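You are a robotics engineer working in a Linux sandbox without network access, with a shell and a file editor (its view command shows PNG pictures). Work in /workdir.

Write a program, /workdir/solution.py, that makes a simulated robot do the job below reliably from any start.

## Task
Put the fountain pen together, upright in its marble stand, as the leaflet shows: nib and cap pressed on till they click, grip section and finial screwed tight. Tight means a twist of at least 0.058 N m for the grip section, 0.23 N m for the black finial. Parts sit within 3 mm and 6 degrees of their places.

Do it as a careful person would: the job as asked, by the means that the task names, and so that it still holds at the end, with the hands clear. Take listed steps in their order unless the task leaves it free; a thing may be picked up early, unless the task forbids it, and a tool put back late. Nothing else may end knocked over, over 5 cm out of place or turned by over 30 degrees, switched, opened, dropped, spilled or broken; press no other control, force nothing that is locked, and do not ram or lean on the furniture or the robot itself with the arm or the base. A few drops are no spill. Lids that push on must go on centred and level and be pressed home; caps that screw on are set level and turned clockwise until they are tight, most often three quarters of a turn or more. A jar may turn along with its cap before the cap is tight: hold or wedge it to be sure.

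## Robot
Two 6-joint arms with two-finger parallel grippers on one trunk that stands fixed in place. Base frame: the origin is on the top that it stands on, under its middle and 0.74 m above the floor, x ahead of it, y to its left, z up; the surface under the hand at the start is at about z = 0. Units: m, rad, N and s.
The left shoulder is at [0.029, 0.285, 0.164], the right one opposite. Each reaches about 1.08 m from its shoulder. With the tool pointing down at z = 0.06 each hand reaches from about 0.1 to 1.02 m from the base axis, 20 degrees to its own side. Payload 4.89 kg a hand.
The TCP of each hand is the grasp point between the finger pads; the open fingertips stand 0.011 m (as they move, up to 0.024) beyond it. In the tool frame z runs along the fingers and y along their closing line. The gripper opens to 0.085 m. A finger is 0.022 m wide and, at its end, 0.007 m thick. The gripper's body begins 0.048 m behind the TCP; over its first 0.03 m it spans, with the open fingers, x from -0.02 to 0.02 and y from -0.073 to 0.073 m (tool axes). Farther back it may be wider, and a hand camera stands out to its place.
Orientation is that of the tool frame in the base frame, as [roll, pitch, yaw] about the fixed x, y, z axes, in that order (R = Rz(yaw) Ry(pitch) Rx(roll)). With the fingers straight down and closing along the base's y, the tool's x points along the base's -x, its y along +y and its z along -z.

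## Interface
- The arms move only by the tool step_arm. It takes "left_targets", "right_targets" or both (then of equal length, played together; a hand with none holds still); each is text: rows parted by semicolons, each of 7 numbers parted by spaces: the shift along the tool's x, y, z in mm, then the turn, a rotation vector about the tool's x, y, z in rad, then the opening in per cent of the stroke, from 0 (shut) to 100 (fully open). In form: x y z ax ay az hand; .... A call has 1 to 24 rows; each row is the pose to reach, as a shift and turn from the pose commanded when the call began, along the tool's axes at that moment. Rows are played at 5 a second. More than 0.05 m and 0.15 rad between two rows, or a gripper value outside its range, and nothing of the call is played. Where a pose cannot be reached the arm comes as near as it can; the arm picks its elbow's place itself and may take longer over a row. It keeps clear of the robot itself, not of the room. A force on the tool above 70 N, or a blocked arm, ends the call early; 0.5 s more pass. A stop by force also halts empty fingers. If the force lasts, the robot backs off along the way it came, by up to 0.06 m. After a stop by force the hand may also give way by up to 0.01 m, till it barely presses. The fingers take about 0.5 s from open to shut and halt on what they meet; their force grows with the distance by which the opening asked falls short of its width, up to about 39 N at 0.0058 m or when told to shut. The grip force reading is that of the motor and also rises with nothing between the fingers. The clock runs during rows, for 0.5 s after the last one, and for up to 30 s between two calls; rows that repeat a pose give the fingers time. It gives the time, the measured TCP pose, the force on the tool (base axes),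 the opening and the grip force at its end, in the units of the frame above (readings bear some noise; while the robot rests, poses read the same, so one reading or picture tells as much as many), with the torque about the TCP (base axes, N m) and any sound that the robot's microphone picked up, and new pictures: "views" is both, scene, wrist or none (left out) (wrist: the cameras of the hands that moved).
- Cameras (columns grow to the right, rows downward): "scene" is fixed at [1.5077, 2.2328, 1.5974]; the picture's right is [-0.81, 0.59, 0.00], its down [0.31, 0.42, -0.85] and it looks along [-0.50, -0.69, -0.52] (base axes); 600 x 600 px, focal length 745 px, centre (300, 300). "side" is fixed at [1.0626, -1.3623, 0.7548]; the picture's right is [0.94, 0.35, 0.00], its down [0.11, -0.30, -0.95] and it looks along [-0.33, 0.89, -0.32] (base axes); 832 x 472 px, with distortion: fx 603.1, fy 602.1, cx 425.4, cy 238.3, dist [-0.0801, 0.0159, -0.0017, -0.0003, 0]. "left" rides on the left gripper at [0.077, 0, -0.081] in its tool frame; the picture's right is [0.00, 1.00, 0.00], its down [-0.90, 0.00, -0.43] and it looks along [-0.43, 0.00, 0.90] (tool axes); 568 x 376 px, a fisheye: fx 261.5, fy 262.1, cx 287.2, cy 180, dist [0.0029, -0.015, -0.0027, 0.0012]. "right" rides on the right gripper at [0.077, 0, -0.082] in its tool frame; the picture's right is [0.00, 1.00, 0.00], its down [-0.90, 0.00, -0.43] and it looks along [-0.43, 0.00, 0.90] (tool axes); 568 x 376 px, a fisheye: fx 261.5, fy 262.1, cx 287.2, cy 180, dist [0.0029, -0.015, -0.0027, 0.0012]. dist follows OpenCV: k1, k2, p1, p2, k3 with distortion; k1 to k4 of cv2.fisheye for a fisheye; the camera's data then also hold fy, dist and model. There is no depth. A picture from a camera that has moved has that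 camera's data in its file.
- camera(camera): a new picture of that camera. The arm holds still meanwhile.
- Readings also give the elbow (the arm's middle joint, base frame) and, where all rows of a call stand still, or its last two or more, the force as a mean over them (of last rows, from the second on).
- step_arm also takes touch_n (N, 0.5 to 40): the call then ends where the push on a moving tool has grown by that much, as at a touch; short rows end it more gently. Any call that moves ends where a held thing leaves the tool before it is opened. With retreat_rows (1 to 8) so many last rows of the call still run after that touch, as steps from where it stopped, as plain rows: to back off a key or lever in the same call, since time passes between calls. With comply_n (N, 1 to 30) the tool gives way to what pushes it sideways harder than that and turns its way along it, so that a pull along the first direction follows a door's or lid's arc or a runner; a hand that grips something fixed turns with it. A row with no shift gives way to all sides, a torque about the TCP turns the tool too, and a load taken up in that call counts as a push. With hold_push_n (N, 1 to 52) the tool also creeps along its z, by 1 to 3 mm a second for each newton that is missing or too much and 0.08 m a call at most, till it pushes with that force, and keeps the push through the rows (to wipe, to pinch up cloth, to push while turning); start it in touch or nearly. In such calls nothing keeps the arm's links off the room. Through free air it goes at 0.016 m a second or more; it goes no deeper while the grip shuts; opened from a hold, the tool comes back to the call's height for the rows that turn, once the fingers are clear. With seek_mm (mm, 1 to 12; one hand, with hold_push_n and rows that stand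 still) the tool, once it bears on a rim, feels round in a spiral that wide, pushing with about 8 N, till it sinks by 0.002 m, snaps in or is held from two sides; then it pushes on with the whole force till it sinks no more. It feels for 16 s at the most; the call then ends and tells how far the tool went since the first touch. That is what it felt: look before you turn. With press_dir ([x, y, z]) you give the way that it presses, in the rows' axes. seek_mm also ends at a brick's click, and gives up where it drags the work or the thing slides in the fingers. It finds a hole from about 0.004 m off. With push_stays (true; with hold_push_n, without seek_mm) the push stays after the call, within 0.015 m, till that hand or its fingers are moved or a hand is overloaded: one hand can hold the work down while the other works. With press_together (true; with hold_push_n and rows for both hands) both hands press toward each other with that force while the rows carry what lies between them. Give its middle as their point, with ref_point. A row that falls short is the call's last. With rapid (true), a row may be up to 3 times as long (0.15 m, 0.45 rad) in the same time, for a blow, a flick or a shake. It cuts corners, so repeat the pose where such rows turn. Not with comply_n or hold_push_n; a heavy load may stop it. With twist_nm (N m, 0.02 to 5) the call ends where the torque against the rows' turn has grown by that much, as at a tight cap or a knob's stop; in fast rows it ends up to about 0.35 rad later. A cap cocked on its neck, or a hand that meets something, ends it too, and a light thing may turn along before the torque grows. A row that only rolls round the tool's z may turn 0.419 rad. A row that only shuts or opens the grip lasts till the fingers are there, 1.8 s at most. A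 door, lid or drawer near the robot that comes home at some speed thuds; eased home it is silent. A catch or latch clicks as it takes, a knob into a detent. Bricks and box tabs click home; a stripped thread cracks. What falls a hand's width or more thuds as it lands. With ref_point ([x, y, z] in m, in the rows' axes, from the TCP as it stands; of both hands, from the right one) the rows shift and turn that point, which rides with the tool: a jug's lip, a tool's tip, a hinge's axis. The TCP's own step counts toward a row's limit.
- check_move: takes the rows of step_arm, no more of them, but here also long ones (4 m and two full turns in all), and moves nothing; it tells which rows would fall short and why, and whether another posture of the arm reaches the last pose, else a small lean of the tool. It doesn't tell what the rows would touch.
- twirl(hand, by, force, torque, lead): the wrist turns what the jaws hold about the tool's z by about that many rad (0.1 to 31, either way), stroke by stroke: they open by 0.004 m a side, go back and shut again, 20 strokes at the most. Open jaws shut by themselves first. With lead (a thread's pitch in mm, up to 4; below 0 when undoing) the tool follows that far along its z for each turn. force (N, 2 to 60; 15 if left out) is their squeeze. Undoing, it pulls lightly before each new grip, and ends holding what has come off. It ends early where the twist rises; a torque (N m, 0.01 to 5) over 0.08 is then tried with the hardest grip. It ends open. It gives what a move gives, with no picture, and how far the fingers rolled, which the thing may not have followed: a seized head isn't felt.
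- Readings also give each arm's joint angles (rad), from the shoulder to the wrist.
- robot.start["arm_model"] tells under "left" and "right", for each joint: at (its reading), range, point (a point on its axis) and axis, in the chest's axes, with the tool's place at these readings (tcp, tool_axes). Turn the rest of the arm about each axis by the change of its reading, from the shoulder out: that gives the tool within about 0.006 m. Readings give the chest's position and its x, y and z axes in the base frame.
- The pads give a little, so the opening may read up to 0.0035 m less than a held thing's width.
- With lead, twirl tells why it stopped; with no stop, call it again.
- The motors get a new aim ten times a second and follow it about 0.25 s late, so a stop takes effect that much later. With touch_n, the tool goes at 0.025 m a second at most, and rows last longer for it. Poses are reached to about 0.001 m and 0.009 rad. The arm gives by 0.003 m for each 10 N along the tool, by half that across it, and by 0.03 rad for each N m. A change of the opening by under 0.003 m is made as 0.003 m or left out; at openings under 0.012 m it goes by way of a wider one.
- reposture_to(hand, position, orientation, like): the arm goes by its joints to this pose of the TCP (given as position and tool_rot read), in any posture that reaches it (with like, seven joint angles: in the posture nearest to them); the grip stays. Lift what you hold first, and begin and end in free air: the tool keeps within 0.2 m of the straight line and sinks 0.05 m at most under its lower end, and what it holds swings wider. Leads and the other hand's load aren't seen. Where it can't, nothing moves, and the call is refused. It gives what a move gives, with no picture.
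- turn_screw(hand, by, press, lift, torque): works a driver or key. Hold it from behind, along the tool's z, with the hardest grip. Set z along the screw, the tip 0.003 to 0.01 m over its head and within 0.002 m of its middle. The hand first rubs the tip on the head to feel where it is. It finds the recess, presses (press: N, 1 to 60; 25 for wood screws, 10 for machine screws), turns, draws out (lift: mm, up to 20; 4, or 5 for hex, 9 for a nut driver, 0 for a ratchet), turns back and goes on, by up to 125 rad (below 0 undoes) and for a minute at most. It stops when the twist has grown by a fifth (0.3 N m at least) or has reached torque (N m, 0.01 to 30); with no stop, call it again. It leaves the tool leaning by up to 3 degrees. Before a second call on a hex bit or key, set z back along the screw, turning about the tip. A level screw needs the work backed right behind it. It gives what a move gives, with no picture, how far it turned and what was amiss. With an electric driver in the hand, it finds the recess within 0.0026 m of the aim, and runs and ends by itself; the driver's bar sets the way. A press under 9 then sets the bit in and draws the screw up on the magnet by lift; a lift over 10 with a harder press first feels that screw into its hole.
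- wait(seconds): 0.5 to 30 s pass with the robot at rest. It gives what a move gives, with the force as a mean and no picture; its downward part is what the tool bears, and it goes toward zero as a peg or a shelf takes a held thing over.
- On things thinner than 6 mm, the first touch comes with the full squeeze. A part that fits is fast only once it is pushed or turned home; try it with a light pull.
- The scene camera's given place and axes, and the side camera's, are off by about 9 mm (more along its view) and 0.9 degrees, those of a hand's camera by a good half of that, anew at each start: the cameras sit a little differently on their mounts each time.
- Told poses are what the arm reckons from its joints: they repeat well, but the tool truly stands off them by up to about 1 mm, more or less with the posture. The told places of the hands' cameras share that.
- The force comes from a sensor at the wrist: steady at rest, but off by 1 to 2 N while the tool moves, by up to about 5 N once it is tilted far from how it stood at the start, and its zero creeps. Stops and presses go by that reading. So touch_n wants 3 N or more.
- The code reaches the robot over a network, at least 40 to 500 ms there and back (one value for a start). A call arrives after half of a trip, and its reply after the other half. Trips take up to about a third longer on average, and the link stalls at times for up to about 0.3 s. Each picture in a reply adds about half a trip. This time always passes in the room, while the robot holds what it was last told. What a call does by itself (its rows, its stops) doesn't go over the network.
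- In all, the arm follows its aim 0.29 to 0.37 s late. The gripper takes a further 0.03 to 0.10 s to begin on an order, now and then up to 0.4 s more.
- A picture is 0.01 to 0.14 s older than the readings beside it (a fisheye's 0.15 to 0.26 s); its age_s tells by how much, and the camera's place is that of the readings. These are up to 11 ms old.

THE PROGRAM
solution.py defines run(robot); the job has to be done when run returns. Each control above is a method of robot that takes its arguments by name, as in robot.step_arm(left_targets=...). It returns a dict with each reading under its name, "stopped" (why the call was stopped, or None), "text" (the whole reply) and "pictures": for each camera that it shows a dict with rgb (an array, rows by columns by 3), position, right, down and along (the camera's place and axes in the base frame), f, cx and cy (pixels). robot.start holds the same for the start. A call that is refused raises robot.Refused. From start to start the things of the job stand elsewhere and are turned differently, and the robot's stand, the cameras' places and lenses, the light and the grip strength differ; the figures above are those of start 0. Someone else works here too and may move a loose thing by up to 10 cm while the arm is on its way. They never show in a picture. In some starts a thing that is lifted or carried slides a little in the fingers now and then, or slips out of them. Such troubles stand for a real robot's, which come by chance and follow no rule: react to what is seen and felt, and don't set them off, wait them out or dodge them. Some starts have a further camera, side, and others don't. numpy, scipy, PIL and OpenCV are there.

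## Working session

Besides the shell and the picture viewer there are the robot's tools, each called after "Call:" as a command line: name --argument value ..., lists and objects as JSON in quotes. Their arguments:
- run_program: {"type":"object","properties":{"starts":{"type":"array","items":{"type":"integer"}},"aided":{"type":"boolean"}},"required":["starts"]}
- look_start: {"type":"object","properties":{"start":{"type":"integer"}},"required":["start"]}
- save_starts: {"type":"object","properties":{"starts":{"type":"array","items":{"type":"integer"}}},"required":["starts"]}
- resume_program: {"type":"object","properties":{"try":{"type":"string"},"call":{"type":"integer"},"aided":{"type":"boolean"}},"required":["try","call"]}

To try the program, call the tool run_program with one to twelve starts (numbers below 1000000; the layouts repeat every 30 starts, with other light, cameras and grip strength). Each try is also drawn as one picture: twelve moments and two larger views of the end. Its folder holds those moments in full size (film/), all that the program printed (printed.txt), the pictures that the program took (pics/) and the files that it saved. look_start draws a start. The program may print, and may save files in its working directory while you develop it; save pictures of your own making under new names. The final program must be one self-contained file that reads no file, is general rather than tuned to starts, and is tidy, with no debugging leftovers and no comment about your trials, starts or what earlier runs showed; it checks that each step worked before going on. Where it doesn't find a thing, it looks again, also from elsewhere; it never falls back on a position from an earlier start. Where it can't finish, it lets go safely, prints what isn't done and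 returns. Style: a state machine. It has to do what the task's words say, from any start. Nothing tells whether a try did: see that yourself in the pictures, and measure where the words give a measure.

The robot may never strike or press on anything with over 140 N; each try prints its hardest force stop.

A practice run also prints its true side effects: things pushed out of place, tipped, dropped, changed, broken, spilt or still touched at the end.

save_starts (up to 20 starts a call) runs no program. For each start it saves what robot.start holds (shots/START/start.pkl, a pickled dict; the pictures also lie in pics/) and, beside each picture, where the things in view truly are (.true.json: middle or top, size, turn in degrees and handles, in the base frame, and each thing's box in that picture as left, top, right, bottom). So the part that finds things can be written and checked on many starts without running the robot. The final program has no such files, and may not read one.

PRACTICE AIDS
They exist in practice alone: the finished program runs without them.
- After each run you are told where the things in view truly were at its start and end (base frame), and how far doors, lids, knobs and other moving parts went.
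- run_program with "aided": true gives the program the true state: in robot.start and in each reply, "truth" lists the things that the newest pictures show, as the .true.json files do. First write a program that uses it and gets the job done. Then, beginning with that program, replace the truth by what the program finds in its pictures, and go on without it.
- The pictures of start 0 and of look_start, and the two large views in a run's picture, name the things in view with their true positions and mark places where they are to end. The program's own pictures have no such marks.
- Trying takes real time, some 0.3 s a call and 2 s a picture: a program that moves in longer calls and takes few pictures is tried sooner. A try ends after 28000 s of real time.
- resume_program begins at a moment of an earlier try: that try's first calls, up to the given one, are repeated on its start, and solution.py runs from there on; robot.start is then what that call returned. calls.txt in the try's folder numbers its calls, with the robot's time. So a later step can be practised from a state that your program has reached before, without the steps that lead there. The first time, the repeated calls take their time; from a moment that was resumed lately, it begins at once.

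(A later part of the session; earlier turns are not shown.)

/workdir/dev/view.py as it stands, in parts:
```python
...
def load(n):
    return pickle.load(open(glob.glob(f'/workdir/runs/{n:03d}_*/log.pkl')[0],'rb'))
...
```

```bash
cd /workdir && cat src/s60_plan.py src/s70_find.py; cat solution.py dev/drv.py dev/off.py dev/t1.py dev/t2.py dev/t3.py dev/view.py dev/build.py
```

```text
# ---------------------------------------------------------------------------
# What is where, and ways for the arms among it
# ---------------------------------------------------------------------------

class Scene:
    """Where the board and the parts are believed to be."""

    def __init__(self):
        self.board = None
        self.place = {}
        self.held = {}

    def bodies(self, without=()):
        """The fixtures and the parts that are not in a hand, as (shape, pose)."""
        fixtures = [(shape, self.board @ T) for shape, T in FIXTURES]
        return fixtures + [(part.shape, T) for part, T in self.place.items() if part not in without]

    def solids(self, without=()):
        boxes, drums = [(self.board @ T, half, margin) for T, half, margin in SURROUNDINGS], []
        for shape, T in self.bodies(without):
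            boxes += [(T @ pose(middle), half, 0.0) for middle, half in shape.boxes()]
            drums += [(T @ pose(z * EZ), r, half, 0.0) for z, r, half in shape.drums()]
        return Solids(boxes, drums)

    def seat(self, part, spin=0.0):
        return self.board @ pose(part.seat * EZ) @ turn(EZ, spin)


def arm_balls(arm, q, gripper):
    T, chain = arm.forward(q)
    return link_balls(chain), placed(T, gripper)


class Space:
    """The room that one arm has at an opening, with a load (part, pose in the tool) or without."""

    TRANSIT = 0.015

    def __init__(self, rig, hand, solids, width, load=None, other=None):
        self.arm, self.solids, self.other = rig.arms[hand], solids, other
        self.gripper = hand_balls(width)
        if load is not None:
            self.gripper = np.vstack([placed(load[1], load[0].shape.balls()), self.gripper])

    def balls(self, T):
        return np.vstack(arm_balls(self.arm, self.arm.joints(T, strict=False), self.gripper))

    def room_at(self, q):
        links, gripper = arm_balls(self.arm, q, self.gripper)
        balls = np.vstack([links, gripper])
        room = min(self.solids.room(balls), room_between(gripper[-8:], links[FOREARM]))
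        return room if self.other is None else min(room, room_between(balls, self.other) - 0.004)

    def room(self, *poses):
        """The least room at some poses; it is -1 where one is out of reach."""
        joints = [self.arm.joints(T) for T in poses]
        return -1.0 if any(q is None for q in joints) else min(self.room_at(q) for q in joints)

    def leg(self, a, b, pace=1.0):
        """Joint angles on a straight way, a row apart, slow at both ends."""
        poses = [self.arm.forward(a + t * (b - a))[0] for t in np.linspace(0, 1, 9)]
        steps = [inv(A) @ B for A, B in zip(poses, poses[1:])]
        rows = 8 * max(max(np.linalg.norm(S[:3, 3]) / 0.044, np.linalg.norm(rotvec(S)) / 0.135) for S in steps)
        speeds = np.array([0.25, 0.6] + [1.0] * int(max(rows * pace - 0.5, 0)) + [0.6, 0.25])
        return [a + t * (b - a) for t in np.cumsum(speeds) / speeds.sum()]

    def route(self, start, goal):
        """Poses, a row apart, along a free way; None if none is found."""
        ends = [self.arm.joints(start, strict=False), self.arm.joints(goal)]
        if ends[0] is None or ends[1] is None or self.room_at(ends[1]) < 0:
            return None
        slack = [self.room_at(q) - 0.001 for q in ends]

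        def clear(q):
            allowed = [room + 0.05 * np.abs(q - end).max() for room, end in zip(slack, ends)]
            return self.room_at(q) >= min(self.TRANSIT, *allowed)

        def free(corners):
            return all(clear(q) for a, b in zip(corners, corners[1:]) for q in self.leg(a, b, pace=2.5))

        def lifted(T, by):
            return self.arm.joints(shifted(T, by * EZ)) if by else self.arm.joints(T, strict=False)

        lifts = sorted(itertools.product((0, 0.05, 0.11), repeat=2), key=sum)
        detours = [[lifted(start, a), lifted(goal, b)] for a, b in lifts]
        detours = [pair for pair in detours if pair[0] is not None and pair[1] is not None]
        chance = np.random.default_rng(0)
        for attempt in range(len(detours) + 250):
            first, last = detours[attempt % len(detours)]
            between = []
            if attempt >= len(detours):
                via = first + chance.uniform(0.2, 0.8) * (last - first) + chance.normal(0, 0.1 + attempt / 400, 6)
                between = [np.clip(via, self.arm.low, self.arm.high)]
            corners = [ends[0], first, *between, last, ends[1]]
            corners = [ends[0]] + [b for a, b in zip(corners, corners[1:]) if np.abs(b - a).max() > 1e-6]
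            if all(clear(q) for q in between) and free(corners):
                way = [self.arm.forward(q)[0] for a, b in zip(corners, corners[1:]) for q in self.leg(a, b)]
                return way or [goal]
        return None


class Mover:
    """Takes the hands from place to place."""

    def __init__(self, rig, scene):
        self.rig, self.scene = rig, scene

    def space(self, hand, without=(), width=None, other=True):
        """other: True for the other arm as it stands, its balls as they will be, or None."""
        if other is True:
            other = self.space(OTHER[hand], other=None).balls(self.rig.tool(OTHER[hand]))
        width = self.rig.width(hand) if width is None else width
        return Space(self.rig, hand, self.scene.solids(without), width, self.scene.held.get(hand), other)

    def try_go(self, hand, goal, opening=None):
        opening = self.rig.opening[hand] if opening is None else opening
        way = self.space(hand, width=max(opening, self.rig.width(hand))).route(self.rig.tool(hand), goal)
        if way is None:
            return False
        self.rig.opening[hand] = opening
        stopped = self.rig.play(hand, way)["stopped"]
        if stopped:
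            raise Trouble(f"the {hand} arm was stopped on its way: {stopped}")
        return True

    def go(self, hand, goal, opening=None):
        """Go to a pose; the other arm makes way if it has to."""
        if not self.try_go(hand, goal, opening):
            self.park(OTHER[hand])
            if not self.try_go(hand, goal, opening):
                raise Trouble(f"no free way was found for the {hand} arm")

    def park(self, hand):
        side = 1 if hand == "left" else -1
        goal = pose([0.45, 0.5 * side, 0.33]) @ aimed(0, 0)
        if np.linalg.norm((self.rig.tool(hand) - goal)[:3, 3]) > 0.02:
            self.try_go(hand, goal)


# ---------------------------------------------------------------------------
# Finding the board and the parts in pictures
# ---------------------------------------------------------------------------

VIEW_SIGMA = [0.0004] * 3 + [0.001] * 3


def mat_points(board):
    return apply(board, grid(np.arange(-0.15, 0.18, 0.01), np.arange(-0.35, 0.36, 0.01), [0.0]))


class Search:
    """Scores poses of a body by the colours in some pictures, leaving out what other bodies hide."""

    def __init__(self, views, hiding=()):
        self.views = views
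        self.free = [view.open_pixels(view.hands() + list(hiding)) for view in views]

    def shows(self, index, point):
        view = self.views[index]
        column, row = np.clip(view.project(point), 0, view.size - 1).astype(int)
        return self.free[index][row, column]

    def shares(self, poses, points, materials, surround=0.0):
        """For each pose, how well some points look like their materials (more than their surroundings do)."""
        world = points @ poses[:, :3, :3].transpose(0, 2, 1) + poses[:, None, :3, 3]
        like, shown = [], []
        for view, free in zip(self.views, self.free):
            column, row = np.moveaxis(np.clip(view.project(world) + 0.5, 0, view.size - 1).astype(int), -1, 0)
            like.append(view.maps[materials, row, column] - surround * view.broad[materials, row // 4, column // 4])
            shown.append(free[row, column])
        like, shown = np.array(like), np.array(shown)
        return (like * shown).sum((0, 2)) / (shown.sum((0, 2)) + 0.1) * np.minimum(shown.any(0).mean(1) + 0.4, 1)

    def polish(self, T, points, materials, pivot, sigma):
        """The best pose near a given one; sigma tells how far to look, by shift and by turn about a pivot."""
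        chance = np.random.default_rng(0)
        for scale in 0.75 ** np.arange(6):
            steps = chance.normal(0, 1, (200, 6)) * sigma * scale * (np.arange(200) > 0)[:, None]
            point = apply(T, pivot)
            moves = np.tile(np.eye(4), (len(steps), 1, 1))
            moves[:, :3, :3] = Rotation.from_rotvec(steps[:, 3:]).as_matrix()
            moves[:, :3, 3] = point + steps[:, :3] - moves[:, :3, :3] @ point
            T = moves[self.shares(moves @ T, points, materials).argmax()] @ T
        return T


def find_board(views):
    """The board's pose by its white block, gold socket and wooden pegs on the mat; None if it is not seen."""
    ring = np.array([[x, y, 0] for x in (-1, 0, 1) for y in (-1, 0, 1) if x or y])
    groups = [(ring * [0.03, 0.04, 0] + 0.022 * EZ, WHITE), (np.outer([0.034, 0.042, 0.05], EZ), GOLD),
              (ring * [0.065, 0.075, 0], MAT), (np.array([apply(T, shape.middle) for shape, T in PEGS]), WOOD)]
    search = Search(views)

    def best(xs, ys, yaws):
        poses = np.array([turn(EZ, yaw) for yaw in yaws])[None].repeat(len(xs) * len(ys), 0)
        poses[:, :, :3, 3] = grid(xs, ys, [MAT_TOP])[:, None]
        poses = poses.reshape(-1, 4, 4)
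        merit = np.prod([search.shares(poses, *group) + 0.05 for group in groups], axis=0)
        return poses[merit.argmax()], merit.max()

    x, y = best(np.arange(0.3, 0.8, 0.006), np.arange(-0.35, 0.35, 0.006), [0])[0][:2, 3]
    near = np.arange(-0.012, 0.0121, 0.002)
    board, merit = best(x + near, y + near, sorted(np.arange(-12, 12.1, 1.0), key=abs))
    return board if merit > 0.05 else None


def calibrate(rig, scene, views):
    """Fit the board's pose, how the cameras sit on the hands, and how far the hands stand off their told poses."""
    sigma = [0.01, 0.01, 0.02] + ([0.0015] * 3 + [0.005] * 3 + [0.01] * 3) * 2 + VIEW_SIGMA * len(views)

    def unpack(x):
        by_hand = dict(zip(HANDS, x[3:21].reshape(2, 9)))
        return (scene.board @ nudge([x[0], x[1], 0, 0, 0, x[2]]), {hand: by_hand[hand][:3] for hand in HANDS},
                {hand: rig.mount[hand] @ nudge(by_hand[hand][3:]) for hand in HANDS})

    def model(x):
        board, offset, mount = unpack(x)
        fixtures = [(shape, board @ T) for shape, T in FIXTURES]
        rest = [(SHEET, board)] + [(part.shape, board @ part.holder) for part in PARTS if part.holder is not None]
        out = []
        for view, error in zip(views, x[21:].reshape(-1, 6)):
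            tool = shifted(view.tools[view.hand], offset[view.hand]) @ nudge(error)
            out.append((tool @ mount[view.hand], [(hand_shape(view.widths[view.hand]), tool)] + fixtures, rest))
        return out

    fit = Fit(views, model, sigma, spans=(14, 12, 10, 8, 6, 4, 3, 2, 2))
    for view, (camera, fitted, _) in zip(views, model(fit.x)):
        view.T, view.tools[view.hand] = camera, fitted[0][1]
    scene.board, offset, rig.mount = unpack(fit.x)
    rig.offset = {hand: rig.offset[hand] + offset[hand] for hand in HANDS}
    return fit


def surface(shape, T, eye=None):
    """Points on a shape as an eye sees it (one from above if none is given), and their materials."""
    eye = apply(inv(T), apply(T, shape.middle) + EZ if eye is None else eye)
    line = np.linspace(-shape.reach, shape.reach, 70)
    rays = unit(shape.middle + grid(line, line, [0.0]) @ axes(shape.middle - eye, [0.3, 0.5, 0.8]).T - eye)
    depth, material = shape.cast(eye, rays)
    hit = np.flatnonzero(np.isfinite(depth))
    weight = np.bincount(material[hit])[material[hit]] ** -0.5
    chosen = np.random.default_rng(0).choice(hit, 64, p=weight / weight.sum())
    return eye + rays[chosen] * depth[chosen, None], material[chosen]


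def ground(board, points):
    """The height of what lies under some points: the marble, the mat or the top."""
    local = apply(inv(board), points)[..., :2]
    on = [((local > shape.bounds[0, :2]) & (local < shape.bounds[1, :2])).all(-1) for shape in (MARBLE, SHEET)]
    return np.select(on, [MAT_TOP + MARBLE.bounds[1, 2], MAT_TOP], 0.0)


def sunk(part, T, board):
    """How deep a part in some pose would reach into what lies under it."""
    points = apply(T, part.shape.balls()[:, :3])
    inset = [ground(board, points + by) for by in 3 * MM * np.array([EX, -EX, EY, -EY])]
    return (np.min(inset, axis=0) - points[:, 2]).max()


def guesses(part, search, board):
    """(merit, pose) for the ways in which a part may lie where the pictures show its colour."""
    found = []
    for rest in part.rests:
        points, materials = surface(part.shape, rest)
        colour = np.bincount(materials).argmax()
        own = apply(rest, points[materials == colour])
        anchor = own[np.linalg.norm(own - own.mean(0), axis=1).argmin()]
        spots = []
        for view, free in zip(search.views, search.free):
            rays = view.rays(np.argwhere((view.maps[colour] > 0.6) & free)[:, ::-1].astype(float))
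            rays = rays[rays[:, 2] < -0.45]
            for level in (0.0, MAT_TOP, MAT_TOP + MARBLE.bounds[1, 2]):
                hits = view.T[:3, 3] + rays * ((level + anchor[2] - view.T[2, 3]) / rays[:, 2:])
                hits[:, 2] = level
                local = np.abs(apply(inv(board), hits)[:, :2] - [0.01, 0])
                spots.append(hits[(np.abs(ground(board, hits) - level) < MM) & (local < [0.2, 0.5]).all(1)])
        spots = np.vstack(spots)
        spots = spots[np.unique((spots[:, :2] // 0.0025) @ [1, 1000], return_index=True)[1]]
        if not len(spots):
            continue
        at_spots = np.tile(pose(anchor[2] * EZ), (len(spots), 1, 1))
        at_spots[:, :3, 3] += spots
        spots = spots[np.argsort(-search.shares(at_spots, MM * np.array([EX, -EX, EY, -EY]), colour, 1.0))[:300]]
        yaws = [0] if abs(rest[2, 2]) > 0.99 and not part.front else np.arange(0, 360, 10)
        poses = np.array([turn(EZ, yaw) @ shifted(rest, -anchor * [1, 1, 0]) for yaw in yaws])[None].repeat(len(spots), 0)
        poses[:, :, :3, 3] += spots[:, None]
        rough = search.shares(poses.reshape(-1, 4, 4), points[:16], materials[:16], 1.0).reshape(len(spots), -1)
        poses = poses[np.arange(len(spots))[:, None], np.argsort(-rough)[:, :3]].reshape(-1, 4, 4)
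        found += zip(search.shares(poses, points, materials, 1.0), poses)
    return sorted(found, key=lambda guess: -guess[0])


def apart(part, A, B):
    return np.linalg.norm(apply(A, part.shape.middle) - apply(B, part.shape.middle))


def alike(part, A, B):
    """Whether two poses of a part are near enough to lead to the same fit."""
    turned_alike = angle(A[:3, 2], B[:3, 2]) < 30 and not (part.front and angle(A[:3, 0], B[:3, 0]) > 50)
    return turned_alike and apart(part, A, B) < 0.007


def refine(part, T, views, others, spans=(5, 3.5, 2.5, 2, 2)):
    """Fit a loose part's pose; the last picture counts as exact.  Gives the pose and the fit."""
    middle = apply(T, part.shape.middle)
    sigma = [0.003, 0.003, 0.001, 0.08, 0.08, 0.15, 0.3 if part.front else 0.001] + [0.0004] * 3 * (len(views) - 1)
    rests = [others + view.hands() for view in views]

    def placed_by(x):
        return about(middle, x[:6]) @ T @ pose(R=rot(x[6] * EZ))

    def model(x):
        body, errors = [(part.shape, placed_by(x))], np.append(x[7:], [0, 0, 0]).reshape(-1, 3)
        return [(shifted(view.T, error), body, rest) for view, error, rest in zip(views, errors, rests)]

    fit = Fit(views, model, sigma, spans)
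    return placed_by(fit.x), fit


def sightings(part, search, board, fixed):
    """(merit, pose) of the places where the pictures may show a loose part, among bodies known for sure."""
    starts, found = [], []
    for merit, T in guesses(part, search, board):
        if merit < 0.15 or len(starts) == 16:
            break
        near = [other for other in starts if apart(part, T, other) < 0.035]
        if len(near) < 6 and not any(alike(part, T, other) for other in near):
            starts.append(T)
    for T in starts:
        middle = apply(T, part.shape.middle)
        distances = [np.linalg.norm(view.T[:3, 3] - middle) for view in search.views]
        views = [search.views[i] for i in np.argsort(distances) if search.shows(i, middle)][:3]
        if not views:
            continue
        if part is CLIP:
            T = search.polish(T, *surface(part.shape, T), 2 * MM * EZ, [0.0015] * 3 + [0.2] * 3)
        T, fit = refine(part, T, views[::-1], fixed + [(SHEET, board)])
        share, count = fit.support()
        colour = search.shares(T[None], *surface(part.shape, T))[0]
        resting = ramp(sunk(part, T, board), -0.02, -0.004) * ramp(sunk(part, T, board), 0.007, 0.003)
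        found.append((share * min(count / 25, 1) * (0.3 + 0.7 * colour) * resting, T))
    return sorted(found, key=lambda sighting: -sighting[0])
exec(open('/workdir/dev/drv.py').read())
def run(robot):
    rig,scene=Rig(robot),Scene(); mover=Mover(rig,scene)
    log=[]
    def look(h,board):
        v=rig.look(h,mat_points(board)); d=pack(v); d['grey']=rig.grey[h]; d['tools']=dict(v.tools); log.append(d); return v
    guess=pose([0.5,0,MAT_TOP]); views=[]
    for h,s in (('left',1),('right',-1)):
        rig.slide(h,rig.tool(h)@turn(EZ,90*s)); views.append(look(h,guess))
    t=time.process_time(); scene.board=find_board(views)
    for p in PARTS:
        if p.holder is not None: scene.place[p]=scene.board@p.holder
    for h,s in (('left',1),('right',-1)):
        mover.park(OTHER[h])
        for x,y,z,az,lean,o in ((0.03,0.2,0.15,-90,0,0.085),(0.04,0.06,0.13,-140,0,0.03),(0.08,0.1,0.13,0,10,0.05),(0.02,0.16,0.15,90,0,0.015)):
            t=time.process_time()
            ok=mover.try_go(h,scene.board@pose([x,y*s,z])@aimed(az*s,lean),o)
            if ok: views.append(look(h,scene.board))
    pickle.dump(log,open('views.pkl','wb'))
    t=time.process_time(); fit=calibrate(rig,scene,views); print("%.2f"%fit.support()[0],scene.board[:3,3],scene.board[1,0],fit.x[3:21]*1e3,time.process_time()-t)
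import sys; sys.path.insert(0,'/workdir/dev')
import importlib, build
exec(build.source())
import pickle,time
np.set_printoptions(precision=4, suppress=True, linewidth=170)
def pack(v):
    import copy; w=copy.copy(v); w.grey=v.rgb[100,280]/np.maximum(v.image[100,280],1e-6); w.rgb=v.rgb.astype(np.uint8); w.image=w.maps=w.broad=None; return w.__dict__
from vdev import *
import json,glob,time,re
NAMES={'barrel':'pen barrel','ink cartridge':'ink cartridge','gold band':'gold band','grip section':'grip section','gold nib':'gold nib','cap':'teal pen cap','pocket clip':'pocket clip','black finial':'black finial'}
def truth(s):
    d={}
    for f in glob.glob(f'/workdir/shots/{s%30}/pics/*.true.json'):
        for t in json.load(open(f))['things']: d[t['name']]=t
    return d
def unpack(d):
    v=View.__new__(View); v.__dict__.update(d); v.tools=dict(v.tools); v.rgb=v.rgb.astype(np.float32); v.develop(v.grey); return v
class FakeRig:
    def __init__(s): s.offset={h:np.zeros(3) for h in HANDS}; s.mount={h:MOUNT for h in HANDS}
def survey(path):
    V=[unpack(d) for d in pickle.load(open(path+'/views.pkl','rb'))][:10]
    scene=Scene(); scene.board=find_board(V[:2]); rig=FakeRig(); calibrate(rig,scene,V)
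    for p in PARTS:
        if p.holder is not None: scene.place[p]=scene.board@p.holder
    return V,scene,rig
from off import *
for path in sorted(glob.glob('/workdir/runs/00[89]_*')):
    s=int(path.split('start')[-1]); V,scene,rig=survey(path); t=truth(s); print("start",s); se=Search(V[2:],[b for b in scene.bodies() if b[0] is not MARBLE])
    for p in PARTS[3:]:
        t0=time.time(); S=sightings(p,se,scene.board,scene.bodies()); tr=t[NAMES[p.name]]
        print('  %-13s %.1fs'%(p.name,time.time()-t0),' | '.join('%.2f d%.0f az%+.0f el%.0f'%(m,np.linalg.norm(apply(T,p.shape.middle)-tr['centre'])*1e3,(np.degrees(np.arctan2(T[1,2],T[0,2]))-tr['yaw']-90+180)%360-180,np.degrees(np.arcsin(T[2,2]))) for m,T in S[:3]))
from off import *
ims=[]
for s,p in ((20,CLIP),(8,CLIP),(4,CLIP),(25,CLIP),(13,NIB),(19,NIB),(25,GRIP),(25,FINIAL)):
    path=glob.glob(f'/workdir/runs/00[89]_start{s}')[0]; V,scene,rig=survey(path); c=np.array(truth(s)[NAMES[p.name]]['centre'])
    for v in V[2:]:
        free=v.open_pixels(v.hands()+[b for b in scene.bodies() if b[0] is not MARBLE])
        im=v.rgb.copy(); im[~free]=im[~free]*0.6+[90,0,0]
        ims.append(zoom(im.clip(0,255).astype(np.uint8),v.project(c),36,2.2,24))
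sheet(ims,8)
from off import *
ims=[]
for s in (4,25):
    path=glob.glob(f'/workdir/runs/00[89]_start{s}')[0]; V,scene,rig=survey(path); tr=truth(s)[NAMES[CLIP.name]]; c=np.array(tr['centre'])
    res=[]
    for dip in (-60,-45,-30,-15,0,15,30,45,60):
        for roll in range(0,360,30):
            for az in (tr['yaw']+90,tr['yaw']-90):
                res.append(pose(c)@turn(EZ,az)@turn(EY,90-dip)@turn(EZ,roll)@pose(-CLIP.shape.middle))
    free=[v.open_pixels(v.hands()) for v in V[2:]]
    ins,fr=samples(CLIP.shape,np.array([0,1,0.]))
    P,m=ranked(V[2:],free,np.array(res),ins,fr)
    out=[refine(CLIP,T,V[2:],scene.bodies()+[(SHEET,scene.board)],(8,6,4,3,2,2)) for T in P[:12]]
    T,f=max(out,key=lambda o:o[1].support()[0]); print(s,f.support(),'\n',inv(scene.board)@T)
    ims+=[draw(v,v.T,[(CLIP.shape,T)],v.hands(),c=c,r=36,ry=30,s=4.5) for v in (V[3],V[4],V[8],V[9])]
sheet(ims,4)
import pickle,numpy as np,cv2,glob
from PIL import Image
def load(n):
    return pickle.load(open(glob.glob(f'/workdir/runs/{n:03d}_*/log.pkl')[0],'rb'))
def sheet(ims,cols,name='a',labels=None):
    h=max(i.shape[0] for i in ims); w=max(i.shape[1] for i in ims)
    rows=(len(ims)+cols-1)//cols
    W=np.zeros((rows*h,cols*w,3),np.uint8)
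    for k,i in enumerate(ims):
        if i.ndim==2: i=np.dstack([i]*3)
        i=np.ascontiguousarray(i).astype(np.uint8).copy()
        if labels: cv2.putText(i,str(labels[k]),(3,14),cv2.FONT_HERSHEY_SIMPLEX,0.45,(255,255,0),1,cv2.LINE_AA)
        W[k//cols*h:k//cols*h+i.shape[0],k%cols*w:k%cols*w+i.shape[1]]=i
    Image.fromarray(W).save(f'/workdir/tmp/{name}.png')
def zoom(im,c,r,s,ry=None):
    ry=ry or r
    M=np.array([[s,0,s*(r-c[0])],[0,s,s*(ry-c[1])]],float)
    return cv2.warpAffine(im,M,(int(2*r*s),int(2*ry*s)),flags=cv2.INTER_CUBIC)
def gam(im,g=0.6): return (255*(im/255.)**g).astype(np.uint8)
import glob
def source(upto='s99'):
    return ''.join(open(f).read() for f in sorted(glob.glob('/workdir/src/s*.py')) if f.split('/')[-1][:3] <= upto)
def write_lib():
    open('/workdir/dev/lib.py','w').write(source())
if __name__=='__main__':
    write_lib()
```

```bash
cd /workdir && cat dev/vdev.py; head -c 2500 truth.txt; ls runs runs/009*/ | head -60; ls start0/pics
```

```text
import build; build.write_lib()
from lib import *
from view import *
np.set_printoptions(precision=4, suppress=True, linewidth=170)
def tool_of(r,h): return pose(r[h+'_position'],Rotation.from_euler('xyz',r[h+'_tool_rot']).as_matrix())
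def mkview(l,tint=None):
    r=l['read']; v=View(l['pic'],l['cam'],{h:tool_of(r,h) for h in HANDS},{h:r[h+'_grip_width'] for h in HANDS}); v.tint=v.balance(tint); v.tag=l['tag']; return v
def draw(v,cam,fitted,rest=(),c=None,r=None,s=2,span=2,g=0.8,ry=None):
    kept,v.T=v.T,cam
    o,loc,pix,n,i,ou=expected_edges(v,list(fitted)+list(rest),len(fitted))
    if c is None: c=v.size/2; r=c[0]; ry=c[1]
    elif len(c)==3: c=v.project(np.array(c))
    ry=ry or r
    im=gam(zoom(v.rgb.astype(np.uint8),c,r,s,ry),g)
    if len(o):
        f,cl=seek_edges(v,pix,n,i,ou,span)
        for p,q,k in zip(pix,pix+f[:,None]*n,cl):
            P=(p-c+[r,ry])*s; Q=(q-c+[r,ry])*s
            cv2.circle(im,tuple((P*16).astype(int)),10,(255,0,0) if k>0 else (255,0,255),-1,cv2.LINE_AA,4)
            if k>0: cv2.line(im,tuple((P*16).astype(int)),tuple((Q*16).astype(int)),(0,255,0),1,cv2.LINE_AA,4)
    v.T=kept
    return im
class ShapeFit(Fit):
    """Fit whose shapes may depend on x."""
    def match(self, span):
        super().match(span)
        self.par=[]
        for (cam,fitted,_),(owner,local,_,_) in zip(self.model(self.x),self.edges):
            d={}
            for b in np.unique(owner):
                sh=fitted[b][0]; P=local[owner==b]; n=len(P)
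                best=np.full(n,np.inf); seg=np.zeros(n,int); fr=np.zeros(n); box=np.full(n,-1); rel=np.zeros((n,3))
                q=np.c_[np.hypot(P[:,0],P[:,1]),P[:,2]]
                for j in range(len(sh.rz)-1):
                    a,e=sh.rz[j],sh.rz[j+1]-sh.rz[j]; t=np.clip((q-a)@e/(e@e),0,1); dd=np.linalg.norm(q-a-t[:,None]*e,axis=1)
                    m=dd<best; best[m]=dd[m]; seg[m]=j; fr[m]=t[m]
                for j in range(len(sh.low)):
                    t=(P-sh.low[j])/(sh.high[j]-sh.low[j]); m=(best>1e-7)&(box<0)&((t>-1e-6)&(t<1+1e-6)).all(1)&((np.abs(np.abs(t-.5)-.5)<1e-6).sum(1)>=2)
                    box[m]=j; rel[m]=t[m]
                d[b]=(seg,fr,np.arctan2(P[:,1],P[:,0]),box,rel)
            self.par.append(d)
    def residuals(self,x):
        out=[]
        for view,(cam,fitted,_),(owner,local,target,normal),d in zip(self.views,self.model(x),self.edges,self.par):
            W=np.zeros_like(local)
            for b,(seg,fr,phi,box,rel) in d.items():
                sh,T=fitted[b]; P=np.zeros((len(seg),3))
                if len(sh.rz):
                    rz=sh.rz[seg]*(1-fr[:,None])+sh.rz[seg+1]*fr[:,None]; P=np.c_[rz[:,0]*np.cos(phi),rz[:,0]*np.sin(phi),rz[:,1]]
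                m=box>=0
                if m.any(): P[m]=sh.low[box[m]]+rel[m]*(sh.high-sh.low)[box[m]]
                W[owner==b]=apply(inv(cam)@T,P)
            out.append(((view.pixel(W)-target)*normal).sum(1))
        return np.concatenate(out)
class Params:
    """named parameters: P('name',init,sigma) inside model functions"""
    def __init__(s): s.names=[]; s.init=[]; s.sig=[]; s.x=None; s.idx={}
    def __call__(s,n,v,sig=1.0):
        if n not in s.idx: s.idx[n]=len(s.names); s.names.append(n); s.init.append(v); s.sig.append(sig)
        return v+(s.x[s.idx[n]] if s.x is not None else 0)
    def vec(s,n,sigs): return np.array([s(f'{n}{i}',0,g) if g>0 else 0 for i,g in enumerate(sigs)])
    def fit(s,V,build,spans=(6,4,3,2,2,2)):
        s.x=None; build()
        def model(x): s.x=x; return build()
        f=ShapeFit(V,model,s.sig,spans); s.x=f.x; s.f=f
        print('support',f.support(),'rms',np.sqrt(np.mean(f.error[f.agrees]**2)))
        return f
    def show(s,skip=None):
        print('; '.join('%s=%.2f(%.2f)'%(n,(v+x)*(1e3 if g<0.05 else 1),e*(1e3 if g<0.05 else 1)) for n,v,x,e,g in zip(s.names,s.init,s.f.x,s.f.spread,s.sig) if not(skip and n.startswith(skip))))
def dimhand(w):
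    t=finger_tip(w)*1e3; w=w*500
    return Shape(boxes=[(-9,9,s*(w+6),s*(w+17),t-42,t-2,DIM) for s in(-1,1)]+[(-22,22,s*(w-1),s*75,-90,t-39,DIM) for s in(-1,1)]+[(-40,40,-40,40,-100,-50,DIM)])
NOM=pose([0.077,0,-0.081],axes([-0.4307,0,0.9025],[0,1,0]))
def devpads(w,px=10.3):
    tip=finger_tip(w)*1e3; hw=w*500; pl=37.5
    return Shape(boxes=[(-px,px,s*hw,s*(hw+1.3),tip-pl,tip,PAD) for s in(-1,1)]+[(-px-.01,px+.01,s*(hw+1.3),s*(hw+7.5),tip-pl,tip+.01,DIM) for s in(-1,1)])
def devboard(B): return [(s,B@pose([x*MM,y*MM,0])) for s,(x,y) in PEGS]+[(SOCKET,B),(MARBLE,B)]
def devcal(V,B,m0=None):
    """calibrate views on the board; sets v.T and v.tool"""
    P=Params(); H=[dimhand(v.widths[v.hand]) for v in V]; PD=[devpads(v.widths[v.hand]) for v in V]; b=devboard(B)
    def build():
        out=[]
        for k,v in enumerate(V):
            t=pose(v.tools[v.hand][:3,3],(v.told@inv(NOM))[:3,:3])
            t=pose(P.vec('off'+v.hand,[.002]*3))@t@nudge(P.vec(f'_v{k}_',[.0004]*3+[.001]*3))
            cam=t@NOM@nudge(P.vec('m'+v.hand,[.005]*3+[.01]*3)+(0 if m0 is None else np.array(m0[v.hand])*1e-3))
            out.append((cam,b+[(PD[k],t)],[(SHEET,B),(H[k],t)]))
        return out
    P.x=None; build()
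    def model(x): P.x=x; return build()
    P.f=f=Fit(V,model,P.sig,(12,10,8,6,4,3,2,2)); P.x=f.x
    print(f.support()); P.show('_')
    for v,(cam,fi,re) in zip(V,build()): v.T=cam; v.tool=fi[-1][1]; v.scene=fi+re
    return P
def lying_at(c,az,zmid,roll=0,dip=0):
    """part's z axis along azimuth az, point at height zmid (mm) of the axis at c"""
    return pose(c)@turn(EZ,az)@turn(EY,90-dip)@turn(EZ,roll)@pose([0,0,-zmid*MM])
--- 0 ['scene', 'right', 'left', 'side'] [0.5334, 0.1745, 0.3074] [0.6387, -0.3226, 0.316] [-0.0001, 0.0001, 0.164]
   black finial           [0.622, 0.122, 0.018] [0.018, 0.018, 0.018] -46.0 0 [0.009, 0.027] {}
   fountain pen board     [0.515, 0.0, 0.03] [0.76, 0.36, 0.059] 90.0 0 [0.0, 0.059] {}
   fountain pen leaflet   [0.239, 0.0, 0.133] [0.42, 0.193, 0.265] 90.0 0 [0.0, 0.265] {}
   gold band              [0.495, -0.12, 0.024] [0.02, 0.02, 0.006] 90.0 0 [0.021, 0.027] {}
   gold nib               [0.428, 0.156, 0.014] [0.01, 0.01, 0.039] 37.0 90 [0.008, 0.02] {}
   grip section           [0.581, 0.011, 0.016] [0.016, 0.016, 0.028] 90.0 91 [0.007, 0.026] {}
   ink cartridge          [0.595, -0.2, 0.05] [0.007, 0.007, 0.073] 90.0 0 [0.013, 0.086] {}
   marble pen stand       [0.505, 0.0, 0.035] [0.1, 0.08, 0.052] 90.0 0 [0.009, 0.061] {}
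   pen barrel             [0.595, -0.12, 0.053] [0.016, 0.016, 0.079] 90.0 0 [0.013, 0.092] {}
   pocket clip            [0.532, -0.096, 0.018] [0.02, 0.023, 0.045] 49.0 91 [0.003, 0.033] {}
   teal pen cap           [0.525, 0.235, 0.019] [0.02, 0.02, 0.076] 142.0 90 [0.006, 0.032] {}
--- 1 ['scene', 'right', 'left', 'side'] [0.553, 0.1002, 0.2928] [0.5449, -0.2837, 0.261] [-0.0, 0.0001, 0.1643]
   black finial           [0.604, 0.177, 0.018] [0.018, 0.018, 0.018] 54.0 0 [0.009, 0.027] {}
   fountain pen board     [0.515, -0.05, 0.03] [0.76, 0.36, 0.059] 90.0 0 [0.0, 0.059] {}
   fountain pen leaflet   [0.239, -0.05, 0.133] [0.42, 0.193, 0.265] 90.0 0 [0.0, 0.265] {}
   gold band              [0.495, -0.17, 0.024] [0.02, 0.02, 0.006] 90.0 0 [0.021, 0.027] {}
   gold nib               [0.578, -0.104, 0.014] [0.01, 0.01, 0.039] -60.0 90 [0.008, 0.02] {}
   grip section           [0.635, -0.06, 0.016] [0.016, 0.016, 0.028] 74.0 91 [0.007, 0.026] {}
   ink cartridge          [0.595, -0.25, 0.05] [0.007, 0.007, 0.073] 90.0 0 [0.013, 0.086] {}
   marble pen stand       [0.505, -0.05, 0.035] [0.1, 0.08, 0.052] 90.0 0 [0.009, 0.061] {}
   pen barrel             [0.595, -0.17, 0.053] [0.016, 0.016, 0.079] 90.0 0 [0.013, 0.092] {}
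   pocket clip            [0.424, -0.186, 0.018] [0.02, 0.023, 0.045] 99.0 91 [0.003, 0.033] {}
   teal pen cap           [0.428, -0.007, 0.019] [0.02, 0.02, 0.076] 127.0 90 [0.005, 0.033] {}
--- 2 ['scene', 'right', 'left', 'side'] [0.5815, 0.2624, 0.3225] [0.6189, -0.3453, 0.2697] [-0.0, 0.0, 0.1639]
   black finial           [0.453, 0.105, 0.018] [0.018, 0.018, 0.018] -90.0 0 [0.009, 0.027] {}
   fruns:
003_start4
004_start0
005_start0
006_start20
007_start0
008_start0
008_start20
009_start13
009_start19
009_start21
009_start25
009_start4
009_start8

runs/009_start13/:
calls.txt
film
film.png
pics
printed.txt
solution.py
views.pkl

runs/009_start19/:
calls.txt
film
film.png
pics
printed.txt
solution.py
views.pkl

runs/009_start21/:
calls.txt
film
film.png
pics
printed.txt
solution.py
views.pkl

runs/009_start25/:
calls.txt
film
film.png
pics
printed.txt
solution.py
views.pkl

runs/009_start4/:
calls.txt
film
film.png
pics
printed.txt
solution.py
views.pkl

000_left.json
000_left.png
000_right.json
000_right.png
000_scene.json
000_scene.png
000_side.json
000_side.png
```

View /workdir/start0/pics/000_side.png

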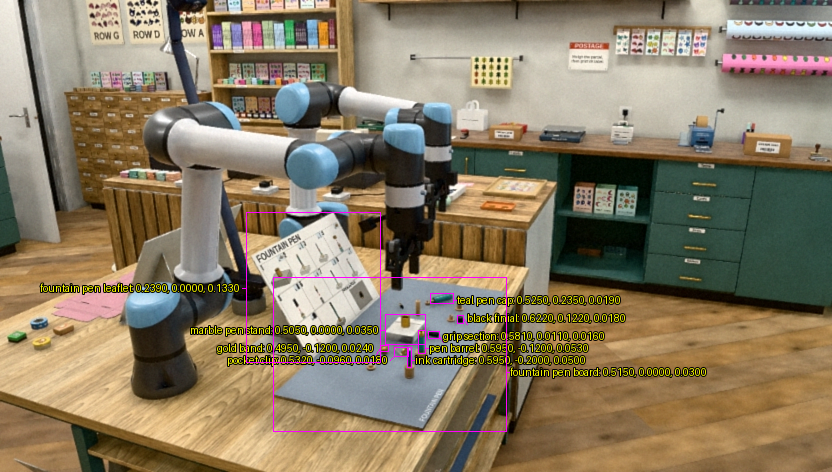

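View /workdir/start0/pics/000_left.png

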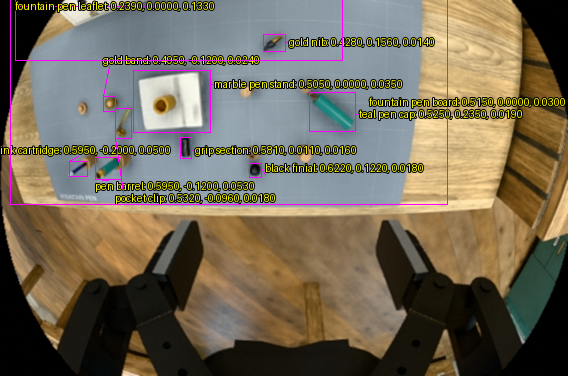

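```bash
cd /workdir && cat shots/0/pics/000_left.true.json | head -c 1800; echo; cat runs/009_start4/printed.txt; cat runs/009_start4/calls.txt | cut -c1-200 | head -30; cat dev/base.py; cat dev/f1.py
```

```text
{"time_s": 0.0, "things": [{"name": "pen barrel", "centre": [0.595, -0.12, 0.053], "size": [0.016, 0.016, 0.079], "yaw": 90.0, "tilt": 0, "foot_top_z": [0.013, 0.092], "box": [95, 157, 121, 179]}, {"name": "ink cartridge", "centre": [0.595, -0.2, 0.05], "size": [0.007, 0.007, 0.073], "yaw": 90.0, "tilt": 0, "foot_top_z": [0.013, 0.086], "box": [69, 161, 87, 176]}, {"name": "gold band", "centre": [0.495, -0.12, 0.024], "size": [0.02, 0.02, 0.006], "yaw": 90.0, "tilt": 0, "foot_top_z": [0.021, 0.027], "box": [103, 96, 115, 111]}, {"name": "pocket clip", "centre": [0.532, -0.096, 0.018], "size": [0.02, 0.023, 0.045], "yaw": 49.0, "tilt": 91, "foot_top_z": [0.003, 0.033], "box": [115, 108, 131, 138]}, {"name": "grip section", "centre": [0.581, 0.011, 0.016], "size": [0.016, 0.016, 0.028], "yaw": 90.0, "tilt": 91, "foot_top_z": [0.007, 0.026], "box": [180, 137, 191, 158]}, {"name": "gold nib", "centre": [0.428, 0.156, 0.014], "size": [0.01, 0.01, 0.039], "yaw": 37.0, "tilt": 90, "foot_top_z": [0.008, 0.02], "box": [263, 34, 285, 51]}, {"name": "teal pen cap", "centre": [0.525, 0.235, 0.019], "size": [0.02, 0.02, 0.076], "yaw": 142.0, "tilt": 90, "foot_top_z": [0.006, 0.032], "box": [309, 92, 355, 131]}, {"name": "black finial", "centre": [0.622, 0.122, 0.018], "size": [0.018, 0.018, 0.018], "yaw": -46.0, "tilt": 0, "foot_top_z": [0.009, 0.027], "box": [249, 163, 261, 177]}, {"name": "marble pen stand", "centre": [0.505, 0.0, 0.035], "size": [0.1, 0.08, 0.052], "yaw": 90.0, "tilt": 0, "foot_top_z": [0.009, 0.061], "box": [133, 70, 210, 132]}, {"name": "fountain pen board",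 "centre": [0.515, 0.0, 0.03], "size": [0.76, 0.36, 0.059], "yaw": 90.0, "tilt": 0, "foot_top_z": [0.0, 0.059], "box": [10, -2, 447, 204]}, {"name": "fountain pen leaflet", "centre": [0.239, 0.0, 0.133], "si
0.77 [0.5051 0.0497 0.009 ] -0.0009654708712272423 [ 0.1887 -0.5052 -1.0242  2.0482 -0.2364  0.8201 -8.8995 -3.3481 -3.0645 -0.2128  0.4676 -1.6006  0.7403  2.604   2.2257 -6.9048  7.7893  2.9998] 1.938196843
1 4.1 s step_arm
2 4.3 s camera
3 8.8 s step_arm
4 9.0 s camera
5 13.2 s step_arm
6 15.7 s step_arm
7 15.9 s camera
8 18.8 s step_arm
9 19.0 s camera
10 24.3 s step_arm
11 24.6 s camera
12 28.6 s step_arm
13 28.9 s camera
14 32.9 s step_arm
15 36.9 s step_arm
16 37.1 s camera
17 40.0 s step_arm
18 40.2 s camera
19 45.5 s step_arm
20 45.7 s camera
21 49.8 s step_arm
22 50.0 s camera
import numpy as np, pickle, time
from scipy.spatial.transform import Rotation as Rot
np.set_printoptions(precision=4, suppress=True, linewidth=160)
DOWN = np.diag([-1.0, 1.0, -1.0])
def rv(v): return Rot.from_rotvec(np.asarray(v, float)).as_matrix()
def Rz(a): return rv([0, 0, a])
def Ry(a): return rv([0, a, 0])
def Rx(a): return rv([a, 0, 0])
def logR(R): return Rot.from_matrix(R).as_rotvec()
rad = np.radians
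class Dev:
    def __init__(s, robot):
        s.robot = robot; s.r = dict(robot.start); s.open = {h: round(robot.start[h+'_grip_width']/0.085*100) if robot.start[h+'_grip_width']<0.084 else 100 for h in ('left','right')}; s.log = []
    def pose(s, h):
        return np.array(s.r[h + '_position']), Rot.from_euler('xyz', s.r[h + '_tool_rot']).as_matrix()
    def call(s, name, show=False, **kw):
        r = getattr(s.robot, name)(**kw)
        s.r.update({k: v for k, v in r.items()})
        if show: print('>>', name, {k: v for k, v in kw.items() if 'targets' not in k}, '\n', r['text'])
        elif r.get('stopped'): print('STOPPED', r['stopped'])
        return r
    def rows(s, h, path, **kw):
        p0, R0 = s.pose(h)
        txt = ';'.join('%.2f %.2f %.2f %.4f %.4f %.4f %.1f' % (*(R0.T @ (p - p0) * 1e3), *logR(R0.T @ R), o) for p, R, o in path)
        s.open[h] = path[-1][2]
        return s.call('step_arm', **{h + '_targets': txt}, **kw)
    def goto(s, h, p, R=None, o=None, v=0.04, w=0.13, hold=0, **kw):
        p = np.array(p, float)
        p0, R0 = s.pose(h)
        R = R0 if R is None else R
        o = s.open[h] if o is None else o
        a = logR(R0.T @ R)
        n = max(1, int(np.ceil(max(np.linalg.norm(p - p0) / v, np.linalg.norm(a) / w))))
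        path = [(p0 + (p - p0) * t, R0 @ rv(a * t), o) for t in np.arange(1, n + 1) / n] + [(p, R, o)] * hold
        for i in range(0, len(path), 24):
            r = s.rows(h, path[i:i + 24], **kw)
            if r.get('stopped'): break
        return r
    def pic(s, cam, tag=''):
        r = s.call('camera', camera=cam)
        s.log.append(dict(tag=tag, cam=cam, pic=r['pictures'][cam], read={k: v for k, v in s.r.items() if k not in ('pictures', 'text')}))
        return r['pictures'][cam]
    def save(s, name='log.pkl'):
        pickle.dump(s.log, open(name, 'wb'))
    def brief(s, h, tag=''):
        r = s.r
        print(tag, 't=%.1f' % r['clock'], h, r[h+'_position'], r[h+'_tool_rot'], 'F', r[h+'_contact_force'], 'T', r[h+'_wrist_torque'], 'w', r[h+'_grip_width'], r[h+'_gripper_force'], 'q', r[h+'_joint angles'], r.get('stopped') or '', r.get('sound') or '')
def tool(az, tilt, spin=0.0):
    """tool z leaning by tilt from straight down toward azimuth az; spin 0: camera on the low side (behind)"""
    return Rz(rad(az)) @ Ry(-rad(tilt)) @ DOWN @ Rz(rad(spin))
def proj(pic, P):
    d = np.asarray(P) - pic['position']; x = d @ pic['right']; y = d @ pic['down']; z = d @ pic['along']
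    r = np.hypot(x, y); th = np.arctan2(r, z); k = pic['dist']; td = th * (1 + k[0] * th**2 + k[1] * th**4 + k[2] * th**6 + k[3] * th**8)
    return np.stack([pic['cx'] + pic['f'] * td * x / r, pic['cy'] + pic['fy'] * td * y / r], -1)
from vdev import *
st=pickle.load(open('/workdir/shots/0/start.pkl','rb'))
A={h:Arm(st,h) for h in HANDS}
def solids(B):
    boxes=[(B@pose([0,0,-0.05]),(0.7,1.2,0.05),0.0),(B@pose([0,0,0.011]),(0.04,0.05,0.011),0.0),
           (B@pose([-0.168,0,-0.009])@turn(EY,-30)@pose([0,0,0.153]),(0.002,0.21,0.153),0.0),
           (B@pose([-0.4,0.93,0.1]),(0.6,0.3,0.11),0.0)]
    drums=[(B@pose([x*MM,y*MM,s.bounds[1,2]/2]),s.bounds[1,0],s.bounds[1,2]/2,0.0) for s,(x,y) in PEGS]
    return Solids(boxes,drums)
HB=hand_balls(0.03)
def room(h,T,S):
    q=A[h].joints(T)
    if q is None: return None
    _,ch=A[h].forward(q)
    return min(S.room(link_balls(ch)[5:]),S.room(placed(T,HB)))
if __name__=='__main__':
  for sx in (0.455,0.505):
    for sy in (0.1,0.05,0,-0.05,-0.1):
        B=pose([sx,sy,0.009]); S=solids(B)
        print('stand',sx,sy,'left arm; azimuth',' '.join('%4d'%a for a in range(-180,180,20)))
        for z,lean,spin in ((0.08,60,180),(0.08,75,180),(0.08,90,180),(0.15,45,0),(0.15,80,0),(0.15,80,180),(0.15,90,180)):
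            out=[]
            for az in range(-180,180,20):
                r=room('left',pose([sx,sy,z])@aimed(az,lean,spin)@pose([0,0,-0.018]),S)
                out.append('   .' if r is None else '   x' if r<0 else '%4d'%(r*1e3))
            print('   z %.2f lean %2d spin %3d        '%(z,lean,spin),' '.join(out))
```

```bash
cd /workdir && python3 - <<'E'
import pickle
d=pickle.load(open('shots/0/start.pkl','rb'))
print(d.keys()); print(d['text'][:1500])
print(d['arm_model']['left'])
E
ls runs/004_start0/pics runs/006_start20/pics | head -80
```

```text
dict_keys(['stopped', 'text', 'clock', 'left_position', 'left_tool_rot', 'left_contact_force', 'left_wrist_torque', 'left_grip_width', 'left_gripper_force', 'left_joint angles', 'left_elbow', 'right_position', 'right_tool_rot', 'right_contact_force', 'right_wrist_torque', 'right_grip_width', 'right_gripper_force', 'right_joint angles', 'right_elbow', 'chest position', 'chest axes', 'pictures', 'arm_model'])
clock: 0.0
left_position: [0.5334, 0.1745, 0.3074]
left_tool_rot: [-3.142, 0.0, -3.141]
left_contact_force: [0.0, 0.0, 0.0]
left_wrist_torque: [0.0, 0.0, 0.0]
left_grip_width: 0.0853
left_gripper_force: 0.0
left_joint angles: [0.223, 0.061, 0.0, 1.609, 1.67, 1.571, 0.225]
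left_elbow: [0.0841, 0.4071, 0.5881]
right_position: [0.6387, -0.3226, 0.316]
right_tool_rot: [-3.141, 0.0, -3.141]
right_contact_force: [0.0, 0.0, 0.0]
right_wrist_torque: [0.0, 0.0, 0.0]
right_grip_width: 0.0853
right_gripper_force: 0.1
right_joint angles: [-0.063, 0.19, 0.0, 1.44, 1.63, 1.571, -0.063]
right_elbow: [0.1399, -0.4181, 0.5811]
chest position: [-0.0001, 0.0001, 0.164]
chest axes: [[1.0, -0.0004, 0.0], [0.0004, 1.0, 0.0], [0.0, 0.0, 1.0]]
{'at': [0.2241, 0.06109, 0.0, 1.6085, 1.66976, 1.57115, 0.22497], 'range': [[-2.96706, 2.96706], [-1.65806, 1.95477], [0.0, 0.0], [0.03491, 2.86234], [-1.15192, 4.76475], [-2.96706, 2.96706], [-3.05433, 3.05433]], 'point': [[0.06, 0.42, 0.0], [0.0293, 0.2855, 0.0], [0.0293, 0.2855, 0.0], [0.0838, 0.4074, 0.4242], [0.4641, 0.3207, 0.3855], [0.4359, 0.1969, 0.3855], [0.5334, 0.1747, 0.2855]], 'axis': [[0.0, 0.0, -1.0], [0.2222, 0.975, 0.0], [0.0, 0.0, 0.0], [0.2222, 0.975, 0.0], [-0.2222, -0.975, 0.0], [0.975, -0.2222, 0.0001], [-0.0002, -0.0004, 1.0]], 'slides': [False, False, False, False, False, False, False], 'tcp': [0.5334, 0.1748, 0.1435], 'tool_axes': [[-1.0, -0.0008, -0.0002], [-0.0008, 1.0, 0.0004], [0.0002, 0.0004, -1.0]]}
runs/004_start0/pics:
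000_left.json
000_left.png
000_right.json
000_right.png
000_scene.json
000_scene.png
000_side.json
000_side.png
005_left.json
005_left.png
007_left.json
007_left.png
010_left.json
010_left.png
012_left.json
012_left.png
014_left.json
014_left.png
016_left.json
016_left.png
019_left.json
019_left.png
021_left.json
021_left.png
023_left.json
023_left.png
025_left.json
025_left.png
028_left.json
028_left.png
030_left.json
030_left.png
032_left.json
032_left.png

runs/006_start20/pics:
000_left.json
000_left.png
000_right.json
000_right.png
000_scene.json
000_scene.png
000_side.json
000_side.png
003_left.json
003_left.png
006_left.json
006_left.png
008_left.json
008_left.png
012_left.json
012_left.png
015_left.json
015_left.png
017_left.json
017_left.png
020_left.json
020_left.png
022_left.json
022_left.png
028_left.json
028_left.png
034_left.json
034_left.png
040_left.json
040_left.png
046_left.json
046_left.png
052_left.json
052_left.png
058_left.json
058_left.png
064_right.json
064_right.png
067_right.json
067_right.png
069_right.json
069_right.png
073_right.json
```

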